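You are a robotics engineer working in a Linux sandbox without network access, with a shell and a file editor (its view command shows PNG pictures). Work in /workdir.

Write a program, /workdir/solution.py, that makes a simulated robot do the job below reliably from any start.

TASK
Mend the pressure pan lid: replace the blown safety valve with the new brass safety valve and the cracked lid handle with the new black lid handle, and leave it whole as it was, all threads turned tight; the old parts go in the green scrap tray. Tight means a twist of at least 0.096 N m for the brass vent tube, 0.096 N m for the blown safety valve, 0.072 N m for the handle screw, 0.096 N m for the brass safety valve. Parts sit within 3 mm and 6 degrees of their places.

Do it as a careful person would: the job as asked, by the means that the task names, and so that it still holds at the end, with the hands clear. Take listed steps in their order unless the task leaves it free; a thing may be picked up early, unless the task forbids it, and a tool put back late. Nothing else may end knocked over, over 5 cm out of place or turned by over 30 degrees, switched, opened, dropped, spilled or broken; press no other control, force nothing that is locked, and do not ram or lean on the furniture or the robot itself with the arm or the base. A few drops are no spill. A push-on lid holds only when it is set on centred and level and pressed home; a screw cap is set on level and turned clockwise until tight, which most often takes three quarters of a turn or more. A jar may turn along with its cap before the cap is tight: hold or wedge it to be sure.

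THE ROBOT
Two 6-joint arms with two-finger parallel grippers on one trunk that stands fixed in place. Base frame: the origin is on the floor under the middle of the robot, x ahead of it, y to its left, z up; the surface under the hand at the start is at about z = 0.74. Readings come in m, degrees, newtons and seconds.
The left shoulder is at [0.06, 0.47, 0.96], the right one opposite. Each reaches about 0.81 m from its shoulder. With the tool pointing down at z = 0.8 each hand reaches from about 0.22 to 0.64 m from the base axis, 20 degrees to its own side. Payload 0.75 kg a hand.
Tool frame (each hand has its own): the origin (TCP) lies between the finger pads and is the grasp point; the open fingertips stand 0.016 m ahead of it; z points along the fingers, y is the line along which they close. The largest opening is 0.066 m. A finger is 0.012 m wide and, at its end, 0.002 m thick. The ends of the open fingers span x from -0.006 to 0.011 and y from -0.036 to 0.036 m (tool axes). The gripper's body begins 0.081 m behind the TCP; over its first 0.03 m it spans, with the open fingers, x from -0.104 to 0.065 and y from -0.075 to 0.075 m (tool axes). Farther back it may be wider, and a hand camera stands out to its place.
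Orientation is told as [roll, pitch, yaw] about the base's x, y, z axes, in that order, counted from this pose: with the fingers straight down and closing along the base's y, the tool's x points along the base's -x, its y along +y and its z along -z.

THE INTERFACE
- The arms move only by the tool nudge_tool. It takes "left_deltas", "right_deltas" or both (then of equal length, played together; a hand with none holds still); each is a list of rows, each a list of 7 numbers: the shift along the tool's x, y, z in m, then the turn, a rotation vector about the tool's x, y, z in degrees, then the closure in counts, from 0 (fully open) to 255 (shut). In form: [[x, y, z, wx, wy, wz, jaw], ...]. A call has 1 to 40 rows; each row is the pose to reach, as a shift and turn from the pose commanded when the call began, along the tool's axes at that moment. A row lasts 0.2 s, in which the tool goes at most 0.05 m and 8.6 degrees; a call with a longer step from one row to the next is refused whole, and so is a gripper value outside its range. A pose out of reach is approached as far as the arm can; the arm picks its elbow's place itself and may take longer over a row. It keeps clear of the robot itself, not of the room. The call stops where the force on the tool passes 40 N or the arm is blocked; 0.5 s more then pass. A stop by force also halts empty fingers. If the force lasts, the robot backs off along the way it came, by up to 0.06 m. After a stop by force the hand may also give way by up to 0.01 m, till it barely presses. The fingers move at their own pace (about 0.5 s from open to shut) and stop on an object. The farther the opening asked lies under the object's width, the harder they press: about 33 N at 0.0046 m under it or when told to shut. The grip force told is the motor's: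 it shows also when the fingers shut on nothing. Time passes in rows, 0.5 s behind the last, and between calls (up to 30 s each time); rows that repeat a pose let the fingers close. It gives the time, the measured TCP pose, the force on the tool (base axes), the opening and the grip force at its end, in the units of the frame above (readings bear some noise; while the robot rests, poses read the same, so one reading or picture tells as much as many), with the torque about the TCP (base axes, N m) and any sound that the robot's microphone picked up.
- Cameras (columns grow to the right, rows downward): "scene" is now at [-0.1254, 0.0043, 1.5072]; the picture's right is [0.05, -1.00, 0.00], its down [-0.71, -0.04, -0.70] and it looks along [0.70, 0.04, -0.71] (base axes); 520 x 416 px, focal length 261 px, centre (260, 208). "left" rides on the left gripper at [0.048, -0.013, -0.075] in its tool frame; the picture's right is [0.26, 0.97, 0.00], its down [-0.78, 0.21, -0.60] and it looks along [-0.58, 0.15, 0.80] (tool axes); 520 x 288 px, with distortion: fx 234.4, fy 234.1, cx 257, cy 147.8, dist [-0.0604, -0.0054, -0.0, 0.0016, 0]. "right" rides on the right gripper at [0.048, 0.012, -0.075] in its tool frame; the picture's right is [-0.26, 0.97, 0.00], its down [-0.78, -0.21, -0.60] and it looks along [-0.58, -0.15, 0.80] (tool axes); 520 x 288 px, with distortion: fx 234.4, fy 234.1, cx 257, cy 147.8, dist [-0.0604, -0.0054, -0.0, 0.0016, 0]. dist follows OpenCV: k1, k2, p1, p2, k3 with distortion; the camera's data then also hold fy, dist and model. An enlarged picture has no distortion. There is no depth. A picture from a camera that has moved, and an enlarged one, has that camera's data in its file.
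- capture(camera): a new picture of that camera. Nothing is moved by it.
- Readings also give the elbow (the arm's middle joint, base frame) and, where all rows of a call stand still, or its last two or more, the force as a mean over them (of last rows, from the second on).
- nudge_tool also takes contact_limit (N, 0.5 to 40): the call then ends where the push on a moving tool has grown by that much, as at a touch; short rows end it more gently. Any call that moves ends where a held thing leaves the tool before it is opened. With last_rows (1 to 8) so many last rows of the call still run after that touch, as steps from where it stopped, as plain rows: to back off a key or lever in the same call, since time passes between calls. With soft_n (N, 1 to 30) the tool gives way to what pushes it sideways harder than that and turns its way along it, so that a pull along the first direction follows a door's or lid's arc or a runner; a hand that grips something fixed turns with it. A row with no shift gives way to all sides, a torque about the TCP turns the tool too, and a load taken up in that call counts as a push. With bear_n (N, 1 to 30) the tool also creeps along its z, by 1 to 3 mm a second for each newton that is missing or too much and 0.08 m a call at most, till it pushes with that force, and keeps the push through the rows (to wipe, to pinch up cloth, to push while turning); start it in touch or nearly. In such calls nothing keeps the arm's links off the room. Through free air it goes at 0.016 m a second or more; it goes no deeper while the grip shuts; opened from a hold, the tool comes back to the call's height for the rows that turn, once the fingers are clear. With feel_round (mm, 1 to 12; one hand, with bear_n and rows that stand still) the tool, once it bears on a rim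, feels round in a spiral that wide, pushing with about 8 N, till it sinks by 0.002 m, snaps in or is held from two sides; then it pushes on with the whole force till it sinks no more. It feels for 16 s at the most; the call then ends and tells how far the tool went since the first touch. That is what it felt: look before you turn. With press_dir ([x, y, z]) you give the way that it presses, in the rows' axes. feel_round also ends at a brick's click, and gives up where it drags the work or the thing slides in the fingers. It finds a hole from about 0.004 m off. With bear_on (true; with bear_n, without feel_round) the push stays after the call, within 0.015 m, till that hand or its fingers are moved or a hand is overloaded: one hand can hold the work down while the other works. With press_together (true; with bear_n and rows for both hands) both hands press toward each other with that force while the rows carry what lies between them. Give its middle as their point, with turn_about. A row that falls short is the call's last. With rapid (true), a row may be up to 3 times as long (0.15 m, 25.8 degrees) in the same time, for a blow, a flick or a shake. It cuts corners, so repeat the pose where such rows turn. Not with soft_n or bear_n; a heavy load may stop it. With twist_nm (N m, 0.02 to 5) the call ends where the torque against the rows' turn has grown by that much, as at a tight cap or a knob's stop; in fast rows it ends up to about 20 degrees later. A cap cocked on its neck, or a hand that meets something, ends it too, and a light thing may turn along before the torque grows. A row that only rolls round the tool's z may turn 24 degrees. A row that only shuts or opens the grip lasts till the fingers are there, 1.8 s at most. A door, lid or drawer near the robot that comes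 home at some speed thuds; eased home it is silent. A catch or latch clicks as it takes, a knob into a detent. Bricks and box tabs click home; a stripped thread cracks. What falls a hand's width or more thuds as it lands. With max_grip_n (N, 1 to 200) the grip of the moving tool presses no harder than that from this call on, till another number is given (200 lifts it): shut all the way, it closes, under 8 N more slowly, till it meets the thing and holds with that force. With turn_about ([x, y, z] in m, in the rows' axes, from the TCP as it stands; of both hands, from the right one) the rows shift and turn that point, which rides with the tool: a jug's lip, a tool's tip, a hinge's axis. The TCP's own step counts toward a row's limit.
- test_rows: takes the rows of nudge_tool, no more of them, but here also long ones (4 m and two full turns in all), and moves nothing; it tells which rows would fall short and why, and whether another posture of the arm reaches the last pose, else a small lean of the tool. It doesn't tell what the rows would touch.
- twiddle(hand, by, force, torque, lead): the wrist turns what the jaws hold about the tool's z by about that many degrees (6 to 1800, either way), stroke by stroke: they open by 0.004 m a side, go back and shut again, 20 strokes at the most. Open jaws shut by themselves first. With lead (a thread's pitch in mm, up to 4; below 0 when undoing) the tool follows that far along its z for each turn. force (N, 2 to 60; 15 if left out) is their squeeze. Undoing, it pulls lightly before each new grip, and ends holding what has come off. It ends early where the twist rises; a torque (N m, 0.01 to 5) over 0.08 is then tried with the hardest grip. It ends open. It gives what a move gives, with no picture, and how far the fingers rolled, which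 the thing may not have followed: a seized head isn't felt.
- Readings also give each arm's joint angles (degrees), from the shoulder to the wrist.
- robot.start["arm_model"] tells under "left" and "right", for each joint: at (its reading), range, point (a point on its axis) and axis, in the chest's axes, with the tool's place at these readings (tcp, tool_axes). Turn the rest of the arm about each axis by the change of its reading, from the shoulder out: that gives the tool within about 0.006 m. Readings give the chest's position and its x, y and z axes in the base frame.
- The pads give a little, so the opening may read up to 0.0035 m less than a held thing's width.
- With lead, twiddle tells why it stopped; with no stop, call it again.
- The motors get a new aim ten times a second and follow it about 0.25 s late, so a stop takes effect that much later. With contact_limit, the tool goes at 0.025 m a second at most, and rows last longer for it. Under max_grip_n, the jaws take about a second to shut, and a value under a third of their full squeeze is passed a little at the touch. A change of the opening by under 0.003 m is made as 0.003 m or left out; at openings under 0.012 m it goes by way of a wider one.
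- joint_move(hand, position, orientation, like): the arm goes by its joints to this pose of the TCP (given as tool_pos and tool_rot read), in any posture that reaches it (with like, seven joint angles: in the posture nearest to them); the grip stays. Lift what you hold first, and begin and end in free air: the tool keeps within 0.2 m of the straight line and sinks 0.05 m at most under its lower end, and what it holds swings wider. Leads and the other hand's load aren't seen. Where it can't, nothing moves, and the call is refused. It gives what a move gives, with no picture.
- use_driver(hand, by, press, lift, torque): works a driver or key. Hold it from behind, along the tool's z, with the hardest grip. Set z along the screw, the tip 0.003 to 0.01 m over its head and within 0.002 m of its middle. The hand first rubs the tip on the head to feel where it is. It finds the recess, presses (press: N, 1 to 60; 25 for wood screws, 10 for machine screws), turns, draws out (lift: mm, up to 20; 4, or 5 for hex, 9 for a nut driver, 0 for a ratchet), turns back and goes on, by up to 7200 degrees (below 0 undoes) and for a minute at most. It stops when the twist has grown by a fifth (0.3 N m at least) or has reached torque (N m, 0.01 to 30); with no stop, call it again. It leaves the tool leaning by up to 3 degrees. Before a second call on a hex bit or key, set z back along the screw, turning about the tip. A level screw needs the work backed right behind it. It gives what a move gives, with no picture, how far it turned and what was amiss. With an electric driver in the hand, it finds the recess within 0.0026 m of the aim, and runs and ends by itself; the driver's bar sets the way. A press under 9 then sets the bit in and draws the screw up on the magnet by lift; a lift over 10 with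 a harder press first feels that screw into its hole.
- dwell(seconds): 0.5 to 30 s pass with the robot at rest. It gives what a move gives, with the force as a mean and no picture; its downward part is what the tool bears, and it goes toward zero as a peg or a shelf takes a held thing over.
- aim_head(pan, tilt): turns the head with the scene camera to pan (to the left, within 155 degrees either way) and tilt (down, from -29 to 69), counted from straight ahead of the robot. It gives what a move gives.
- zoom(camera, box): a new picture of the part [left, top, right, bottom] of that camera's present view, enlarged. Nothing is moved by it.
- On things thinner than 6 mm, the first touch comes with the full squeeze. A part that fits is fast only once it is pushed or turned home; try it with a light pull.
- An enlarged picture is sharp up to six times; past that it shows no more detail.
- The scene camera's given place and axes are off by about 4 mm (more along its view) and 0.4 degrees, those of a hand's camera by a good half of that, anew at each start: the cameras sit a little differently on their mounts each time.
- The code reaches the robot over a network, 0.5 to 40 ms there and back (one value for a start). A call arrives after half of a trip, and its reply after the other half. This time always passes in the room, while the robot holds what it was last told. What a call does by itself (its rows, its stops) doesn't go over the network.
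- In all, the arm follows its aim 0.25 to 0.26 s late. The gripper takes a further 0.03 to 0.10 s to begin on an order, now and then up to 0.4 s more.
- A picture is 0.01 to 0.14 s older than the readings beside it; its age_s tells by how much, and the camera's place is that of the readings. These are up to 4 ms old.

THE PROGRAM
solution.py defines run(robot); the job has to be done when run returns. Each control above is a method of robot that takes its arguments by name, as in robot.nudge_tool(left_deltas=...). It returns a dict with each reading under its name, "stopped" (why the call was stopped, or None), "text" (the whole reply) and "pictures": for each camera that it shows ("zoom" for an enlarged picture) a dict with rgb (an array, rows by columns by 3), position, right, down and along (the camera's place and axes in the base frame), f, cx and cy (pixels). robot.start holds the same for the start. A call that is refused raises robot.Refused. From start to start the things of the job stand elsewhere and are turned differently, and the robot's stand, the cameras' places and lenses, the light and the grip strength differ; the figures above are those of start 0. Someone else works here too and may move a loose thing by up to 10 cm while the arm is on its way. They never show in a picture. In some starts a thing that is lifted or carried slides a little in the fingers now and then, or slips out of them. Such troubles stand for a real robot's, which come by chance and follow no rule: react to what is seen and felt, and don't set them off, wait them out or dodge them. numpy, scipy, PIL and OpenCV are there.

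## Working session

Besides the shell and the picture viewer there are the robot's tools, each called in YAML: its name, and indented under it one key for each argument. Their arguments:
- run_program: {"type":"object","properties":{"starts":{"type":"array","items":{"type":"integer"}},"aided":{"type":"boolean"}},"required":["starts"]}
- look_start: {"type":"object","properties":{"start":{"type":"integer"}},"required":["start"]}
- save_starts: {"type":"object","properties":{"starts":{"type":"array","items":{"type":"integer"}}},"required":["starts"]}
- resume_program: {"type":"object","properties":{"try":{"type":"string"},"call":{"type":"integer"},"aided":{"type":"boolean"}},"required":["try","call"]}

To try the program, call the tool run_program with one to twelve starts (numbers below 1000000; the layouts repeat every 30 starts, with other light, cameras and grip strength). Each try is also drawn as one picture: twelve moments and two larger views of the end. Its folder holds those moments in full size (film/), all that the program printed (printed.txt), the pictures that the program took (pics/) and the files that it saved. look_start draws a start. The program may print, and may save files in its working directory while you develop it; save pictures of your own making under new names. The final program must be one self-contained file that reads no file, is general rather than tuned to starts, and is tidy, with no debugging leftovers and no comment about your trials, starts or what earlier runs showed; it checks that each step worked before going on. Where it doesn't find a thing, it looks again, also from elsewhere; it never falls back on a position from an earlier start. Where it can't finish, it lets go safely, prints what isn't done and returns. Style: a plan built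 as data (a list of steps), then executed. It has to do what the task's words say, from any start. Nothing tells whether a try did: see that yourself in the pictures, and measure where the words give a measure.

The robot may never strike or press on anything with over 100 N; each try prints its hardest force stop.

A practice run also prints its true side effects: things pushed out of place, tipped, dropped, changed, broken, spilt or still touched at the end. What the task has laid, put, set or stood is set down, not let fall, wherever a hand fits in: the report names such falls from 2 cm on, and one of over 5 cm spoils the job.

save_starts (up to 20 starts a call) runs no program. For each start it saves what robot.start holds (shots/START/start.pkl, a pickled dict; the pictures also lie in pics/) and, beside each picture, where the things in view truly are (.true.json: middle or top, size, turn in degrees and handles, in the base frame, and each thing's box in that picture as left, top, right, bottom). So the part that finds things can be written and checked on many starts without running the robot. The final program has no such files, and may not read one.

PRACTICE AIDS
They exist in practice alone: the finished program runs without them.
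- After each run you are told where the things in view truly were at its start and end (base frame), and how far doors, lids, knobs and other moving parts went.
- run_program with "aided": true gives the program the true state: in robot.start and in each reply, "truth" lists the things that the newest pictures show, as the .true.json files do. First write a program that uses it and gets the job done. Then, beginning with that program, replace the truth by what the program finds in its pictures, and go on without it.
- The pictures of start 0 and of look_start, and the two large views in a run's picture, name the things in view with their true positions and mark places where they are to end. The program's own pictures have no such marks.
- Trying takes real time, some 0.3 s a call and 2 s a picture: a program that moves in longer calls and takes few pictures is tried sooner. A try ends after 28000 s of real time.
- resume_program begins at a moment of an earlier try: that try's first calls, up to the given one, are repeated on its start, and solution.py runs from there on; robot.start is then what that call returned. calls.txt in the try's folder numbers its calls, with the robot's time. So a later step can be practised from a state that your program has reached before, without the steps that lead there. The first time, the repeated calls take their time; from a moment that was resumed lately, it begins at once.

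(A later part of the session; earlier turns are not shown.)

```bash
cd /workdir && cat src/60_bench.py; cat /tmp/w/d3.py; cat /tmp/w/ed.py; grep -n "slots\|turn_between\|SLOT" -r src tools exp/*.py | cut -c1-200
```

```text
# ---------------------------------------------------------------- the bench: seeing it and moving over it

STILL, NUDGED, UNSURE, WAY_OFF = (0.7 * MM, 0.4), (2 * MM, 2.0), (9 * MM, 4.0), (22 * MM, 6.0)
IN_HAND = [((1.2 * MM, 0.3 * MM, 1.2 * MM), (1.5, 3, 2)), ((4 * MM, 0.5 * MM, 4 * MM), (4, 14, 8)),
           ((9 * MM, 1 * MM, 9 * MM), (6, 32, 10))]
BY_ITS_HEAD = [((2 * MM, 0.5 * MM, 2 * MM), (8, 8, 1)), IN_HAND[-1]]
PLAY = {HANDLES: ((0.4 * MM, 0.4 * MM, 0.03 * MM), (0.03, 0.03, 1.5)), GUARDS: ((MM, MM, 0.03 * MM), (0.03, 0.03, 3.0))}
LYING_FLAT = [((1.2 * MM, 1.2 * MM, 0.03 * MM), (0.03, 0.03, 2.5))]
AT_REST = [((1.5 * MM, 1.5 * MM, 0.6 * MM), (2, 2, 3)), ((8 * MM, 8 * MM, 1.5 * MM), (5, 5, 14))]


class Bench:
    """The two arms and what they know of the things on the table."""

    def __init__(self, robot):
        self.link = Link(robot)
        self.left, self.right = self.arms = Arm(self.link, "left"), Arm(self.link, "right")
        self.lid, self.tray, self.scrap = self.bases = (
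            Thing("lid", LIDS), Thing("repair tray", TRAYS), Thing("scrap tray", SCRAPS))
        things = [*self.bases,
                  Thing("cracked handle", HANDLES, FADED, self.lid, np.eye(4)),
                  Thing("guard", GUARDS, STEEL, self.lid, np.eye(4)),
                  Thing("inner screw", SCREWS, STEEL, self.lid, INNER.seat, INNER),
                  Thing("outer screw", SCREWS, STEEL, self.lid, OUTER.seat, OUTER),
                  Thing("blown valve", VALVES, SOOTY, self.lid, VENT.seat, VENT, seen=False),
                  Thing("new handle", HANDLES, BLACK, self.tray, shift(-144.4 * MM, 65.9 * MM, 4 * MM)),
                  Thing("screwdriver", DRIVERS, BRASS, self.tray, shift(0, -62.5 * MM, 4 * MM), seen=False),
                  Thing("new valve", VALVES, BRASS, post=VENT)]
        self.things = {thing.name: thing for thing in things}
        self.edges = None

    def other(self, arm):
        return self.right if arm is self.left else self.left

    def nearest_arm(self, point, rather=None):
        return min(self.arms, key=lambda arm: arm.distance(point) - 0.12 * (arm is (rather or self.left)))

    def known(self, *without):
        """The things whose place is known, but for the given ones and what rides on those."""
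        def sure(thing):
            return not isinstance(thing, Thing) or (
                thing.seat is not None and not thing.lost and thing not in without and sure(thing.holder))
        return [thing for thing in self.things.values() if sure(thing)]

    def held(self, arm):
        return next((thing for thing in self.known() if thing.holder is arm), None)

    def solids(self, *without):
        return [part.moved(thing.place) for thing in self.known(*without) if thing.holder not in self.arms
                for part in thing.kind.model if part.blocks]

    def hiders(self, arm, point, *without):
        """What may stand between an arm's camera and a point."""
        return [arm.in_view()] + [(thing.kind.model, thing.place, (0.7 if thing.seen else 2) * MM) for thing in self.known()
                                  if thing not in without and np.linalg.norm(thing.focus - point) < 0.1 + thing.kind.size]

    def whole(self, base, without=None):
        """The parts that have been seen to ride on a tray or the lid, and the model of it with them."""
        riders = [thing for thing in self.things.values()
                  if thing.holder is base and thing.seen and not thing.lost and thing is not without]
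        return riders, base.kind.model + [part for thing in riders for part in moved(thing.kind.model, thing.seat)]

    # ------------------------------------------------------------ the hand cameras

    def sight(self, arm, views, base, point, without=None):
        """Correct the place of a tray or the lid, and the arm's joint offsets. Tells whether it was there."""
        things = self.whole(base, without)[0]
        loose = [thing for thing in things if base is self.lid and not thing.post]
        model = base.kind.model + [part for thing in things if thing not in loose for part in moved(thing.kind.model, thing.seat)]
        riders = [Rider(thing.kind.model, thing.seat, np.eye(4) if self.misfit(thing) < 3.5 * MM else thing.seat,
                        doubts(*PLAY[thing.kind]), thing.kind.foot) for thing in loose]
        strays = [base.stray, UNSURE] if base.viewer is arm else [UNSURE, WAY_OFF]
        seen = arm.sight(views, model, base.place, carry(inv(base.place), point), strays,
                         self.hiders(arm, point, base, *things), riders)
        if seen.score >= FAIR:
            base.seat, base.viewer, base.stray = seen.place, arm, STILL
            for thing, seat in zip(loose, seen.seats):
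                thing.seat = seat
        return seen.score >= FAIR or seen.count < 30

    def misfit(self, part, seat=np.eye(4)):
        """How far the screw holes of the handle or the guard lie from where they are at a seat on the lid."""
        holes = [INNER.seat[:3, 3], OUTER.seat[:3, 3]]
        off = carry(part.seat, holes) - carry(seat, holes)
        return np.linalg.norm(off[:, :2], axis=1).max() if part.holder is self.lid and off[:, 2].max() < 2.6 * MM else np.inf

    def refit(self, arm, views, thing, slacks):
        """Correct the place of a part. `slacks` say how far it may have shifted and turned: along the tool's
        axes if it is held, else along the table's. Tells whether it was there."""
        axes = thing.place[:3, :3].T @ (arm.place[:3, :3] if thing.holder is arm else np.eye(3))
        seen, _ = find_any(views, thing.kind.model, thing.place, [doubts(*slack, axes) for slack in slacks],
                           thing.kind.focus, self.hiders(arm, thing.focus, thing))
        if seen.score >= FAIR:
            thing.put(thing.holder, seen.place)
            thing.seen, thing.viewer = True, arm
            self.ground(arm, thing)
        return seen.score >= FAIR

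    def ground(self, arm, thing):
        """A part on the bare table that seems to float or to be sunk in tells how far the arm's shoulder sags."""
        hold, sag = inv(arm.place) @ thing.place, TABLE - carry(thing.place, thing.kind.points)[:, 2].min()
        if thing.holder is None and abs(sag) < 9 * MM:
            arm.offsets[1] += sag / arm.slopes(carry(hold, thing.kind.middle))[2, 1]
            thing.put(None, arm.place @ hold)

    def examine(self, arm, thing, point=None, slacks=AT_REST):
        """Look at a thing from where the hand is, and at what it lies on."""
        point = thing.focus if point is None else point
        views = arm.views(point, *thing.kind.spans)
        base = thing if thing in self.bases else thing.holder
        if base in self.bases and not self.sight(arm, views, base, point, None if base is thing else thing):
            raise Lost(base)
        if base is None and thing.viewer is not arm:
            slacks = slacks[1:]
        if base is not thing and not self.refit(arm, views[::-1] if base and thing.seen else views, thing, slacks):
            raise Lost(thing)
        return views

    def vantage(self, arm, point, height, side=0.0):
        """A pose from which the hand's camera has a clear view of a point."""
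        way = point - arm.chain.points[0]
        facing = pose(point, turn((0, 0, np.degrees(np.arctan2(way[1], way[0])))))
        poses = [facing @ pose(rot=turn((0, -lean, 0))) @ spin(side) @ pose(rot=DOWNWARD) @ shift(0, 0, -height - TIP[2])
                 for lean in (0, 12, 24, 36)]
        strains = [arm.strain(tool) + 0.5 * k for k, tool in enumerate(poses)]
        return poses[int(np.argmin(strains))]

    def visit(self, arm, thing):
        if thing.holder is None and thing not in self.bases and arm.learnt_at is None:
            self.visit(arm, min(self.bases, key=lambda base: arm.distance(base.focus)))
        self.travel(arm, self.vantage(arm, thing.focus, 0.06 if arm.learnt_at is not None else 0.09), 0.06)
        return self.examine(arm, thing)

    # ------------------------------------------------------------ moving

    def outline(self, arm, opening=None):
        """Points of the hand and of what it holds, in the tool's frame."""
        thing = self.held(arm)
        if thing:
            return np.vstack([hand_points(arm.opening), carry(thing.seat, thing.kind.points)])
        return np.vstack([hand_points(arm.opening), hand_points(opening or arm.opening)])

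    def travel(self, arm, goal, opening=None):
        """Go up, across and down again, no higher than it takes to clear everything."""
        if self.other(arm).distance(self.other(arm).place[:3, 3]) > 0.3 and not self.parking:
            self.park(self.other(arm))
        end = arm.posture(goal)
        if end is None:
            raise Trouble(f"a place is out of the {arm.side} arm's reach")
        start, points, solids = arm.place, self.outline(arm, opening), self.solids()
        shares = np.linspace(0, 1, 2 + int(max(gap(start, goal)[0] / 0.02, np.abs(end - arm.joints).max() / 6)))
        path = [arm.chain.forward(arm.joints + arm.offsets + share * (end - arm.joints)) for share in shares]
        margin, level = (14 if self.held(arm) else 22) * MM, min(start[2, 3], goal[2, 3])
        for share, tool in zip(shares, path):
            tool[2, 3] = max(level, start[2, 3] + share * (goal[2, 3] - start[2, 3]))
            while clearance(solids, carry(tool, points), margin) < margin:
                level = tool[2, 3] = tool[2, 3] + 4 * MM
        for tool in path:
            tool[2, 3] = max(tool[2, 3], level)
        if level > start[2, 3] + 3 * MM:
            arm.move(path[0], pace=0.012)
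        arm.move(*path[1:], opening=opening)
        if level > goal[2, 3] + 3 * MM:
            arm.move(goal, pace=0.012)

    parking = False

    def park(self, arm):
        """Take an arm out of the way and out of the head camera's view."""
        goal = pose(arm.chain.points[0] * (1, 1.17, 0) + (0.22, 0, 1.08), DOWNWARD)
        if gap(arm.place, goal)[0] > 0.04:
            self.parking = True
            try:
                if arm.height() < TABLE + 0.12:
                    arm.move(shift(0, 0, 0.05) @ arm.place, pace=0.012)
                self.travel(arm, goal)
            finally:
                self.parking = False

    # ------------------------------------------------------------ finding room

    def room(self, points, solids):
        """How far points lie, seen from above, from what stands higher than they do."""
        out = np.ones(len(points))
        for solid in solids:
            if solid.points[:, 2].max() > points[0, 2]:
                hull = ConvexHull(solid.points[:, :2]).equations
                out = np.minimum(out, (points[:, :2] @ hull[:, :2].T + hull[:, 2]).max(1))
        return out

    def brink(self, points):
        """How far points lie from the table's edge."""
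        return -(points[:, :2] @ self.edges[:, :2].T + self.edges[:, 2]).max(1)

    def free_seats(self, thing, holder, rest, arms, headings=range(0, 360, 45), margin=0.04, places=1):
        """For each heading the best free seats on a tray's floor or the table, the best first."""
        if holder:
            half, frame = holder.kind.model[0].points.max(0) - 0.025, holder.place @ shift(0, 0, 4 * MM)
        else:
            half, frame = (0.175, 0.6), shift(0.47, 0.15, TABLE)
        grid = np.array([(x, y, 0) for x in np.arange(-half[0], half[0], 0.015) for y in np.arange(-half[1], half[1], 0.015)])
        middles, solids = carry(frame, grid), self.solids(thing)
        effort = np.linalg.norm(middles - thing.focus, axis=1) / 0.3
        for arm in arms:
            effort += (np.maximum(np.abs(arm.distance(middles) - 0.4) - 0.09, 0) / 0.05) ** 2
        options = []
        for heading in headings:
            shadow = carry(spin(heading) @ rest, thing.kind.points) * (1, 1, 0)
            shadow = shadow[np.unique((shadow / 0.018).round(), axis=0, return_index=True)[1]] + 5 * MM * UP
            points = carry(frame, (grid[:, None] + shadow).reshape(-1, 3))
            room = self.room(points, solids).reshape(len(grid), -1).min(1)
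            brink = self.brink(points).reshape(len(grid), -1).min(1) if holder is None else 1.0
            cost = effort + 20 * np.maximum(1 - room / margin, 0) ** 2 + 100 * (room < 0.004) + (np.maximum(0.045 - brink, 0) / 0.005) ** 2
            for _ in range(places):
                seat = frame @ flat(*grid[cost.argmin()], heading) @ rest
                options.append((cost.min(), inv(holder.place) @ seat if holder else seat))
                cost[np.linalg.norm(grid - grid[cost.argmin()], axis=1) < 0.4 / places] = np.inf
        options.sort(key=lambda option: option[0])
        return [seat for cost, seat in options if cost < options[0][0] + (2 if holder else 16)]
exec(open('/tmp/w/d2.py').read().split("if __name__")[0])
pairs=[(a,b) for a,b in zip(D,D[1:]) if a['run']==b['run'] and a['step']==b['step'] and b['wrench']]
def feat(d,s1,s2,n=64,half=3.2):
    v=View(d['pic'],d['camera']); head=pose(carry(d['place'],(0,0,4*MM)),d['lid'][:3,:3])
    g=np.linspace(-half,half,n)*MM; pts=np.stack([*np.meshgrid(g,g),np.zeros((n,n))],-1)
    t=tone_of(v.read(v.smooth,v.project(carry(head,pts))))
    return t
def like(a,b,rad,s1,s2,off=0):
    n=64; g=np.linspace(-3.2,3.2,n); X,Y=np.meshgrid(g,g); m=(np.hypot(X-off,Y)<rad).astype(np.float32)
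    f=[]
    for t in (a,b):
        mm=(np.hypot(X,Y)<2.6).astype(np.float32)[...,None]
        lo=cv2.GaussianBlur(t*mm,(0,0),s2)/(cv2.GaussianBlur(mm,(0,0),s2)[...,None]+1e-6)
        f.append(((cv2.GaussianBlur(t,(0,0),s1) if s1 else t)-lo).astype(np.float32))
    k=5
    r=cv2.matchTemplate(f[0],f[1][k:-k,k:-k].copy(),cv2.TM_CCORR_NORMED,mask=np.repeat(m[k:-k,k:-k,None],3,2))
    return r.max()
F={id(d):feat(d,0,0) for p in pairs for d in p}
tr=np.array([abs(wrap((a['yaw']-yaw_of(a['lid']))-(b['yaw']-yaw_of(b['lid'])))) for a,b in pairs]); outer=np.array([a['part']=='outer screw' for a,b in pairs])
print(len(pairs),np.histogram(tr,[0,2.5,5,8,12,20,28,50])[0])
for rad,s1,s2 in ((2.2,0,4),(2.2,1,4),(2.2,1,8),(2.0,1,6),(2.0,0,2.5),(1.8,1,4)):
    L=np.array([like(F[id(a)],F[id(b)],rad,s1,s2) for a,b in pairs]); print(rad,s1,s2)
    for lo,hi in ((0,2.5),(2.5,5),(5,8),(8,12),(12,20),(20,28),(28,50)):
        s=(tr>=lo)&(tr<hi); print('   %2d-%2d'%(lo,hi),np.round(np.percentile(L[s],[0,5,25,50,75,95,100])*100).astype(int))
def edit(p,*pairs):
    p='/workdir/'+p; s=open(p).read()
    for a,b in pairs:
        assert s.count(a)==1,(p,a,s.count(a))
        s=s.replace(a,b)
    open(p,'w').write(s)
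def cut(p,a,b,new):
    p='/workdir/'+p; s=open(p).read(); assert s.count(a)==1,(a,s.count(a)); i=s.index(a); j=s.index(b,i) if b else len(s); open(p,'w').write(s[:i]+new+s[j:])
src/80_job.py:8:def slots(view, head):
src/80_job.py:10:    points = np.array([carry(head @ spin(angle), SLOT) for angle in range(360)])
src/80_job.py:15:def turn_between(before, after):
src/80_job.py:192:        part.slots = slots(view, pose(carry(part.place, (0, 0, 4 * MM)), self.lid.place[:3, :3]))
src/80_job.py:243:            heading, before, touching = yaw_of(self.lid.place), part.slots, arm.touching
src/80_job.py:261:                turned = sign * (wrap(sign * turn_between(before, part.slots) - 20, 90) + 20)
src/30_models.py:52:SLOT = MM * np.array([[[(r, side * y, 1.15 * r - 3.15) for r in np.linspace(0.9, 2.45, 6)] for side in (-1, 1)] for y in (0.54, 0.78)])
src/50_things.py:100:        self.viewer, self.stray, self.slots, self.hints, self.misses = None, None, None, [], []
tools/mock.py:43:def slots(*a): return None
tools/mock.py:44:def turn_between(a,b): return 0 if SIGN[0]>0 else -36
exp/dev.py:97:_tb=turn_between
exp/dev.py:98:def turn_between(a,b):
exp/dev.py:99:    o=_tb(a,b); P('  turn_between',o); return o
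```

```bash
cd /workdir && sed -n '/    def sink(self, level, point=TIP, spare/,/# --.*seeing/p' src/40_arm.py; cat tools/mock.py; cat tools/mockdev.py; cat /tmp/w/d2.py | head -40; sed -n '/^class View/,/^class /p' src/20_vision.py | head -70; grep -n "def tone_of" -A8 src/20_vision.py
```

```text
    def sink(self, level, point=TIP, spare=0.0):
        """Lower a point to a height by the shoulder alone, pressing lightly on what stops it. Gives how
        far above that height it stays."""
        for extra in (0.0, spare):
            way = level - self.height(point)
            if way < -0.3 * MM:
                self.touching = True
                self.step([1], np.array([(way - extra) / self.slopes(point)[2, 1]]), rows=1 + int(-way / (2.5 * MM)))
        return self.height(point) - level

    def grip(self, opening):
        """Move only the fingers. Gives the opening reached."""
        self.set_jaw(opening)
        self.play([self.aim] * 2)
        return self.opening

    def rolled(self, degrees):
        """The present command with the hand rolled clockwise, as seen from above."""
        _, _, axes = self.chain.walk(self.joints)
        return self.aim + np.r_[np.zeros(5), degrees * np.sign(axes[5] @ self.told[:3, 2])]

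    def roll_rows(self, start, end, jaw, pace=23.5, push=0.0):
        steps = max(1, int(np.ceil(abs(end - start) / pace)))
        return [(self.rolled(start + (end - start) * (k + 1) / steps) + push, jaw) for k in range(steps)]

    def strokes(self, starts, end):
        """For each start: roll there with open fingers, grip and roll to `end`, in degrees from the present roll.
        Ends holding. Gives why it was stopped, or None."""
        rows, angle = [], 0.0
        for start in starts:
            rows += self.roll_rows(angle, angle, self.jaw) + self.roll_rows(angle, start, self.jaw) + self.roll_rows(start, start, SHUT)
            rows += self.roll_rows(start, end, SHUT) + self.roll_rows(end, end, SHUT)
            angle = end
        return self.play(*zip(*rows))

    def roll(self, degrees, pace=23.5, **options):
        """Roll clockwise and stay. Gives why the roll was stopped, or None."""
        aims = [aim for aim, _ in self.roll_rows(0.0, degrees, self.jaw, pace)]
        return self.play(aims + aims[-1:], **options)

    # ------------------------------------------------------------ seeing
"""Kinematic mock: runs the plan with perception stubbed out. usage: mock.py layouts..."""
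import glob,pickle,time,sys
for f in sorted(glob.glob('/workdir/src/*.py')): exec(compile(open(f).read(),f,'exec'))
exec(open('/workdir/tools/layouts.py').read())
np.set_printoptions(precision=2,suppress=True,linewidth=200)
class Robot:
    class Refused(Exception): pass
    def __init__(s,n):
        s.start=pickle.load(open(f'/workdir/shots/{n}/start.pkl','rb')); s.now={k:v for k,v in s.start.items() if k!='pictures'}; s.t=0; s.calls=0; s.pics=0
    tests=0
    def test_rows(s,**k):
        side='left' if 'left_deltas' in k else 'right'; a=getattr(JOB,side); r=np.array(k[side+'_deltas'])[-1]; s.tests+=1
        T=a.chain.forward(a.aim)@pose(r[:3],turn(r[3:6]))
        x=carry(T,MM*np.array([(-55,71,-220),(-55,-71,-220),(78,0,-131),(18,84,-10),(18,-84,-10)]))[:,0].min()
        return {'text':'row 4 (x' if x<0.16 else 'ok'}
    def nudge_tool(s,**k):
        side='left' if 'left_deltas' in k else 'right'; a=getattr(JOB,side); rows=np.array(k[side+'_deltas'])
        assert 1<=len(rows)<=40,len(rows)
        prev=np.eye(4); base=a.chain.forward(a.aim); q=a.aim
        for r in rows:
            T=pose(r[:3],turn(r[3:6])); d,ang=gap(prev,T); w=turn_of(prev[:3,:3].T@T[:3,:3]); prev=T
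            if d>0.05 or (ang>8.6 and not(ang<=24 and np.linalg.norm(w[:2])<0.05 and d<1e-4)): raise RuntimeError(('step too long',d,ang,w))
            c=a.chain.solve(base@T,q); q=c
            j=a.joints if 'j' not in dir() else j
            j=np.clip(j,c-LEAD_UP,c+LEAD_DOWN)
        T=a.chain.forward(j); s.t+=0.2*len(rows)+0.5; s.calls+=1
        s.now[side+'_tool_pos']=T[:3,3]; s.now[side+'_tool_rot']=Rotation.from_matrix(T[:3,:3]@DOWNWARD).as_euler('xyz',degrees=True)
        s.now[side+'_joint angles']=np.insert(j,2,0)
        lead=(c-j)[:3]; wr=a.chain.walk(j)[1][4]
        s.now[side+'_wrist_force']=np.linalg.lstsq(-np.degrees(a.chain.slopes(j,wr)[:3,:3]).T,lead/SOFTNESS[:3]/(1 if a.touching else 2),rcond=None)[0]
        jaw=rows[-1][6]; s.now[side+'_opening']=np.interp(-jaw,[-255,-210,-200,-150,-80,0],[0,11.8,14,26.9,45.1,66.1])*MM
        if jaw==255: s.now[side+'_opening']=WIDTH[side]
        s.now['stopped']='twist' if 'twist_nm' in k else None
        return dict(s.now)
WIDTH={}
def views(s,point,*spans): JOB.link.robot.pics+=len(spans); return [None]*len(spans)
Arm.views=views; Arm.calibrate=lambda s:None
def sight(s,arm,views,base,point,without=None): arm.learnt_at=arm.joints; base.viewer=arm; return True
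def refit(s,arm,views,thing,slacks): thing.viewer=arm; thing.seen=True; return True
Bench.sight=sight; Bench.refit=refit
Job.lid_follows=lambda *a:False
SIGN=[1]
def slots(*a): return None
def turn_between(a,b): return 0 if SIGN[0]>0 else -36
_mw=Job.wrench
def wr(s,part,sign,needed): SIGN[0]=sign; return _mw(s,part,sign,needed)
Job.wrench=wr
def locate(s,b):
    s.park(s.left); s.park(s.right)
    l=LAY[{'lid':'lid','repair tray':'tray','scrap tray':'scrap'}[b.name]].copy(); l[2,3]=0.74; b.seat=l
def map_table(s):
    x=s.tray.place[0,3]; s.edges=np.array([[-1,0,x-0.23],[0,1,-s.tray.place[1,3]-0.22],[1,0,-x-0.2]])
def search(s,t):
    v=LAY['valve'] or dict(centre=(0.45,0.57,0.749),yaw=0,tilt=0)
    R=turn((0,0,v['yaw']))@turn((v['tilt'],0,0)); t.seat=pose(np.array(v['centre'])-R@(0,0,0.0025)+(0,0,0.0005),R); t.lost=False
Job.locate=locate; Job.map_table=map_table; Job.search=search
_seize=Hands.seize
def lean(T): return round(angle_between(T[:3,2],-UP))
def seize(s,arm,thing,c):
    WIDTH[arm.side]=c.grip.width-0.0013; T=thing.place@c.grip.tool
    if V: print('   take',arm.side,thing.name,'cost %.1f'%c.cost,'lean',lean(T),'open',round(c.opening*1e3),'tip',carry(c.grip.tool,TIP)*1e3,'q',arm.posture(T).round())
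    _seize(s,arm,thing,c)
Hands.seize=seize
_put=Hands.put
def put(s,arm,thing,spot,c):
    T=spot.place(c.seat)@inv(thing.seat)
    if V: print('   put',arm.side,thing.name,spot.holder and spot.holder.name,c.seat[:3,3]*1e3,round(yaw_of(c.seat)),'cost %.1f'%c.cost,'lean',lean(T),'open',round(c.opening*1e3),'q',arm.posture(T).round())
    else: print(' ',thing.name.split()[0]+thing.name.split()[-1][0],'%.0f/%d'%(c.cost,lean(T)),end='')
    _put(s,arm,thing,spot,c)
Hands.put=put
_eng=Job.engage
def eng(s,part,sign): WIDTH['left']=0.017 if part.kind is VALVES else 0.0077; return _eng(s,part,sign)
Job.engage=eng
V='-v' in sys.argv
for n in [int(a) for a in sys.argv[1:] if a[0]!='-']:
    LAY=layout(n); r=Robot(n); JOB=Job(r); t0=time.time(); print(n,end=' ')
    for st in PLAN:
        t=time.time(); L=JOB.lid.seat
        left=execute(JOB,[st])
        if st.skill is Job.pull_in: print('drag',((JOB.lid.seat-L)[:2,3]*1e3).round(),round(yaw_of(JOB.lid.seat)-yaw_of(L)),end=' ')
        if V: print(st.text,'sim',round(r.t),'calls',r.calls,'pics',r.pics,'cpu %.1f'%(time.time()-t))
        if left: print('FAILED',st.text); break
    print(' tests',r.tests,' sim',round(r.t),'cpu',round(time.time()-t0))
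"""The mock with the dev wrappers on top, through run(), to catch crashes in dev code."""
import os,sys; os.makedirs('/tmp/md',exist_ok=True); os.chdir('/tmp/md')
src=open('/workdir/tools/mock.py').read().split("_seize=Hands.seize")[0]; exec(src)
class FV: id=0; camera=np.eye(4)
Arm.views=lambda s,point,*spans:[FV()]*len(spans)
_mz=Hands.seize
def seize(s,arm,thing,c): WIDTH[arm.side]=c.grip.width-0.0013; _mz(s,arm,thing,c)
Hands.seize=seize
_me=Job.engage
def eng(s,part,sign): WIDTH['left']=0.017 if part.kind is VALVES else 0.0077; return _me(s,part,sign)
Job.engage=eng
for f in ('dev','watch','opt'): exec(compile(open(f'/workdir/exp/{f}.py').read(),f,'exec'))
LAST[0]=(1,1,0)
_ji=Job.__init__
class Hold(list):
    def __getattr__(s,k): return getattr(s[0],k)
JOB=Hold([None])
n=int(sys.argv[1]); LAY=layout(n); run(Robot(n))
import sys,re; sys.path.insert(0,'/workdir/tools')
from rp import *
D=pickle.load(open('/tmp/w/heads.pkl','rb'))
def patch(d,half=5.5,n=110):
    v=View(d['pic'],d['camera']); head=pose(carry(d['place'],(0,0,4*MM)),d['lid'][:3,:3])
    g=np.linspace(-half,half,n)*MM; pts=np.stack([*np.meshgrid(g,-g),np.zeros((n,n))],-1)
    return v.read(v.rgb,v.project(carry(head,pts)))
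if __name__=='__main__':
    ims=[]
    for run,step in (('035_start35',20),('035_start38',2),('035_start63',2),('030_start30',2),('030_start8',20),('035_start77',20),('035_start45',20),('035_start46',20),('035_start36',19)):
        ds=[d for d in D if d['run']==run and d['step']==step][:17]; row=[]
        for d in ds:
            im=patch(d)[...,::-1].copy(); cv2.putText(im,'%d %s'%(wrap(d['yaw']-yaw_of(d['lid'])),'' if d['tb'] is None else int(d['tb'])),(2,12),0,0.42,(0,255,255),1); row.append(im)
        ims+=row+[np.zeros_like(row[0])]*(17-len(row))
    save('d2',ims,17)
class View:
    """One picture with the pose of its camera in the frame that the models are placed in."""

    def __init__(self, picture, camera=None):
        self.rgb = np.asarray(picture["rgb"])
        self.height, self.width = self.rgb.shape[:2]
        axes = np.array([picture["right"], picture["down"], picture["along"]], float).T
        u, _, v = np.linalg.svd(axes)
        self.camera = pose(picture["position"], u @ v) if camera is None else camera
        self.focal = np.array([picture["f"], picture.get("fy") or picture["f"]], float)
        self.centre = np.array([picture["cx"], picture["cy"]], float)
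        dist = picture.get("dist")
        self.dist = np.zeros(5) if dist is None else np.asarray(dist, float)
        self.smooth = cv2.GaussianBlur(self.rgb.astype(np.float32), (0, 0), 0.8)

    @property
    def eye(self):
        return self.camera[:3, 3]

    def bend(self, xy):
        k1, k2, p1, p2, k3 = self.dist
        x, y = xy[..., 0], xy[..., 1]
        r2 = np.minimum(x * x + y * y, 3.0)
        gain = 1 + r2 * (k1 + r2 * (k2 + r2 * k3))
        return np.stack([x * gain + 2 * p1 * x * y + p2 * (r2 + 2 * x * x),
                         y * gain + p1 * (r2 + 2 * y * y) + 2 * p2 * x * y], -1)

    def project(self, points):
        local = (np.asarray(points, float) - self.eye) @ self.camera[:3, :3]
        return self.bend(local[..., :2] / np.maximum(local[..., 2:], 1e-4)) * self.focal + self.centre

    def rays(self, pixels):
        seen = (np.asarray(pixels, float) - self.centre) / self.focal
        xy = seen.copy()
        for _ in range(8):
            xy += seen - self.bend(xy)
        return np.concatenate([xy, np.ones_like(xy[..., :1])], -1) @ self.camera[:3, :3].T

    def at_height(self, pixels, z):
        rays = self.rays(pixels)
        return self.eye + rays * (z - self.eye[2]) / np.minimum(rays[..., 2:], -1e-6)

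    def scale(self, point):
        """Pixels per metre at a point."""
        return self.focal[0] / max((point - self.eye) @ self.camera[:3, 2], 0.01)

    def inside(self, pixels, margin=0.0):
        return ((pixels > margin) & (pixels < np.array([self.width, self.height]) - margin)).all(-1)

    def from_above(self, middle, half, grain):
        """The same picture as a camera here that looks straight down shows it, round a point."""
        focal, size = (self.eye[2] - middle[2]) / grain, int(2 * half / grain)
        centre = size / 2 + (middle - self.eye)[[1, 0]] / grain
        data = dict(position=self.eye, right=(0, -1, 0), down=(-1, 0, 0), along=-UP, f=focal, cx=centre[0], cy=centre[1])
        grid = np.stack(np.meshgrid(np.arange(size), np.arange(size)), -1) + 0.5
        points = View(dict(data, rgb=self.rgb)).at_height(grid, middle[2])
        return View(dict(data, rgb=self.read(self.rgb, self.project(points))))

    def read(self, image, pixels):
        where = (np.asarray(pixels) - 0.5).astype(np.float32)
        return cv2.remap(image, where[..., 0], where[..., 1], cv2.INTER_LINEAR, borderMode=cv2.BORDER_REPLICATE)


class Outline:
132:def tone_of(colour):
133-    return np.log(colour + 22)
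134-
135-
136-def tinted(colour, tint):
137-    """Which colours lie within a tint: the ranges of its warmth, its greenness and its brightness."""
138-    red, green, blue = np.moveaxis(np.log(colour + 8), -1, 0)
139-    traits = np.stack([red - blue, green - (red + blue) / 2, colour.mean(-1)], -1)
140-    return ((traits > np.min(tint, 1)) & (traits < np.max(tint, 1))).all(-1)
```

```bash
cd /workdir && ls runs | tail -14; awk '/STEP 19 /,/STEP 20 /' runs/035_start46/log.txt | cut -c1-170 | tail -75
```

```text
033_start1
034_start17
035_start35
035_start36
035_start38
035_start39
035_start40
035_start43
035_start44
035_start45
035_start46
035_start49
035_start63
035_start77
#1706     roll -18.6 {} q -72.2 T 0.048 op 12.7
#1708     sink 2 left 1.1 xyz [395.3  91.2 792.1] F [ 0.8 -1.7  7.5]
#1709     bear 0 xyz [395.3  91.1 792.1] F [ 2.4 -2.7  1.6]
#1711   sight l lid 0.80 n763 w0 [-0.3  0.3 -0.1 -0.  -0.  -0.1] offs [-0.2  0.1 -0.4  1.2 -0.1 -1.6] at 443 165 y-123.0 TRUE 434 157 760 y-122 t0 1.4s
#1711   refit l inner screw 0.85 n193 w0 moved [ 0.1  0.2 -0.2 -0.3  0.5  0. ] on lid [86.2  0.2 51.8] y-167 t0 TRUE 395 94 785 y162 t0
#1711   engage 5 rise -0.2 wound 2326 tip [ 1.6  0.5 52.4]
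#1711   turn_between 2.0
#1712     roll -19.0 {} q -52.6 T 0.009 op 12.7
#1713     grip l 0.0 7.8 32.9
#1714     bear 6 xyz [396.4  92.2 792. ] F [ 1.5 -1.9  2.7]
#1715     roll 38.0 {'twist_nm': 0.2} q -89.8 T 0.044 op 7.8
#1716     bear 0 xyz [395.4  92.4 792.3] F [-1.5  1.3 -4.2]
#1717     grip l 0.013 12.7 0.0
#1718     roll -17.9 {} q -72.1 T 0.017 op 12.7
#1720     sink 2 left 1.2 xyz [396.8  91.5 792.1] F [-4.3  3.9  2.6]
#1721     bear 0 xyz [397.   91.3 792.1] F [ 3.2 -3.8  0.6]
#1723   sight l lid 0.83 n830 w0 [-0.2  0.2  0.   0.  -0.   0.2] offs [-0.2  0.1 -0.4  1.1 -0.1 -1.6] at 443 165 y-122.8 TRUE 435 157 760 y-122 t0 1.5s
#1723   refit l inner screw 0.85 n182 w0 moved [ 0.2  0.2 -0.2 -0.3  0.4  0. ] on lid [86.2  0.3 51.8] y155 t0 TRUE 395 94 785 y161 t0
#1726     line_up 3 [-0.2 -0.3 -0.2 -0.6  0.6 -0.3]
#1728     sink 2 left 1.1 xyz [393.9  92.7 792. ] F [-0.3  0.7  3.3]
#1729     bear 0 xyz [393.1  93.5 792.1] F [ 1.8 -1.6 -2. ]
#1731   sight l lid 0.81 n770 w0 [-0.1 -0.6 -0.1 -0.  -0.  -0.2] offs [-0.2  0.1 -0.4  1.1 -0.1 -1.6] at 442 166 y-123.0 TRUE 434 158 760 y-122 t0 1.0s
#1731   refit l inner screw 0.84 n171 w0 moved [ 0.1 -0.  -0.3  0.2  0.1  0. ] on lid [86.3  0.2 51.6] y155 t0 TRUE 394 95 785 y161 t0
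#1734     line_up 3 [ 0.4  0.5 -0.6 -0.7  0.4  0.1]
#1736     sink 2 left 1.4 xyz [396.6  90.6 792.3] F [ 0.  -0.7  6.7]
#1737     bear 0 xyz [396.6  90.4 792.3] F [ 0.1 -0.4  1.5]
#1739   sight l lid 0.82 n765 w0 [-0.3  0.1  0.1  0.  -0.  -0.1] offs [-0.2  0.1 -0.4  1.1 -0.1 -1.6] at 443 166 y-123.1 TRUE 435 157 760 y-122 t0 0.9s
#1739   refit l inner screw 0.81 n177 w0 moved [ 0.   0.1 -0.1 -0.2  0.   0. ] on lid [86.3  0.3 51.5] y155 t0 TRUE 395 95 785 y161 t0
#1742     line_up 3 [-0.2 -0.  -0.3 -0.8  0.8  0.1]
#1744     sink 2 left 1.0 xyz [394.5  92.7 792. ] F [-1.3  2.6  3.3]
#1745     bear 0 xyz [394.3  92.5 792.1] F [-0.6  0.  -1.2]
#1747   sight l lid 0.83 n757 w0 [ 0.3 -0.1 -0.  -0.  -0.   0. ] offs [-0.2  0.1 -0.4  1.1 -0.  -1.6] at 443 166 y-123.0 TRUE 435 157 760 y-122 t0 0.9s
#1747   refit l inner screw 0.84 n185 w0 moved [ 0.  -0.  -0.1  0.   0.2 -0. ] on lid [86.3  0.2 51.4] y155 t0 TRUE 395 95 785 y161 t0
#1747   engage 29 rise -0.6 wound 2329 tip [ 1.1 -0.8 52.4]
#1747   turn_between 2.0
#1748     roll -19.0 {} q -53.3 T -0.014 op 12.7
#1749     grip l 0.0 7.5 32.7
#1750     bear 6 xyz [394.6  92.5 792.6] F [ 1.2 -1.5  2.2]
#1751     roll 38.0 {'twist_nm': 0.2} q -90.5 T 0.120 op 7.3
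#1752     bear 0 xyz [392.9  92.3 793.2] F [-2.1  2.4 -3.7]
#1753     grip l 0.013 13.5 0.0
#1754     roll -18.4 {} q -72.6 T -0.024 op 13.5
#1756     sink 2 left 1.5 xyz [392.7  92.9 792.4] F [-2.3  2.2  1.1]
#1757     bear 0 xyz [392.3  93.1 792.4] F [ 0.7  0.  -1. ]
#1759   sight l lid 0.80 n757 w0 [ 0.3 -0.8  0.  -0.  -0.  -0.4] offs [-0.2  0.1 -0.4  1.1 -0.  -1.6] at 442 165 y-123.5 TRUE 434 158 760 y-123 t0 1.0s
#1759   refit l inner screw 0.85 n179 w0 moved [ 0.1  0.2 -0.2 -0.3  0.7 -0. ] on lid [86.2  0.3 51.8] y118 t0 TRUE 394 95 785 y160 t0
#1763     line_up 4 [-0.3 -0.4 -0.7 -1.   0.7 -0. ]
#1765     sink 2 left 1.2 xyz [393.5  92.3 792.1] F [-4.5  4.9  3.4]
#1766     bear 0 xyz [393.3  92.2 792.1] F [ 1.2 -1.   0.5]
#1768   sight l lid 0.82 n767 w0 [-0.  -0.   0.1  0.  -0.   0. ] offs [-0.2  0.1 -0.4  1.1 -0.  -1.6] at 442 165 y-123.5 TRUE 434 158 760 y-123 t0 0.7s
#1768   refit l inner screw 0.85 n189 w0 moved [ 0.1  0.  -0.2 -0.1  0.2  0. ] on lid [86.2  0.3 51.6] y118 t0 TRUE 394 95 785 y160 t0
#1768   engage 14 rise -0.4 wound 2331 tip [ 1.8 -0.7 52.3]
#1768   turn_between 1.0
#1769     roll -19.0 {} q -54.0 T -0.001 op 13.5
#1770     grip l 0.0 7.8 32.5
#1771     bear 6 xyz [393.7  92.6 792.2] F [ 3.5 -3.6  2.1]
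#1772     roll 38.0 {'twist_nm': 0.2} q -90.7 T 0.084 op 7.8
#1773     bear 0 xyz [392.8  93.8 791.9] F [ 4.1 -4.7 -0.2]
#1774     grip l 0.013 12.7 0.1
#1775     roll -18.0 {} q -73.3 T 0.010 op 12.7
#1777     sink 2 left 1.2 xyz [392.5  94.2 792.2] F [ 0.2 -0.1  1.3]
#1778     bear 0 xyz [392.4  94.4 792.2] F [ 0.6 -0.2 -1.2]
#1780   sight l lid 0.82 n768 w0 [ 0.2 -1.5 -0.2 -0.  -0.  -0.5] offs [-0.2  0.1 -0.4  1.1 -0.  -1.6] at 442 166 y-124.0 TRUE 433 158 760 y-123 t0 1.1s
#1780   refit l inner screw 0.80 n192 w0 moved [ 0.2  0.2 -0.1 -0.3  0.5 -0. ] on lid [86.2  0.3 51.9] y81 t0 TRUE 392 95 785 y158 t0
#1783     line_up 3 [-0.5 -0.1 -0.7 -0.7  0.1 -0.2]
#1785     sink 2 left 1.5 xyz [392.6  93.5 792.4] F [-5.4  6.2  3. ]
#1786     bear 0 xyz [392.1  93.8 792.6] F [-2.7  3.2 -0.6]
#1788   sight l lid 0.82 n819 w0 [ 0.1  0.1  0.4  0.  -0.  -0. ] offs [-0.2  0.1 -0.4  1.  -0.  -1.5] at 442 166 y-124.0 TRUE 433 158 760 y-123 t0 0.6s
#1788   refit l inner screw 0.85 n191 w0 moved [ 0.1  0.1 -0.2  0.   0.3 -0. ] on lid [86.3  0.3 51.7] y81 t0 TRUE 392 95 785 y158 t0
#1788   engage 13 rise -0.3 wound 2332 tip [ 0.8 -1.2 52.5]
#1788   turn_between 1.0
#1788   WRENCHED inner screw 1 calls 214 wound 2296 TRUE 392 95 785 y158 t0
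#1789     grip l 0.013 12.7 0.0
#1790     plumb off -2.0 F [ 5.1 -5.2 -3.4]
#1790 STEP 20 tighten the outer screw t 2750.8 real 5461
```

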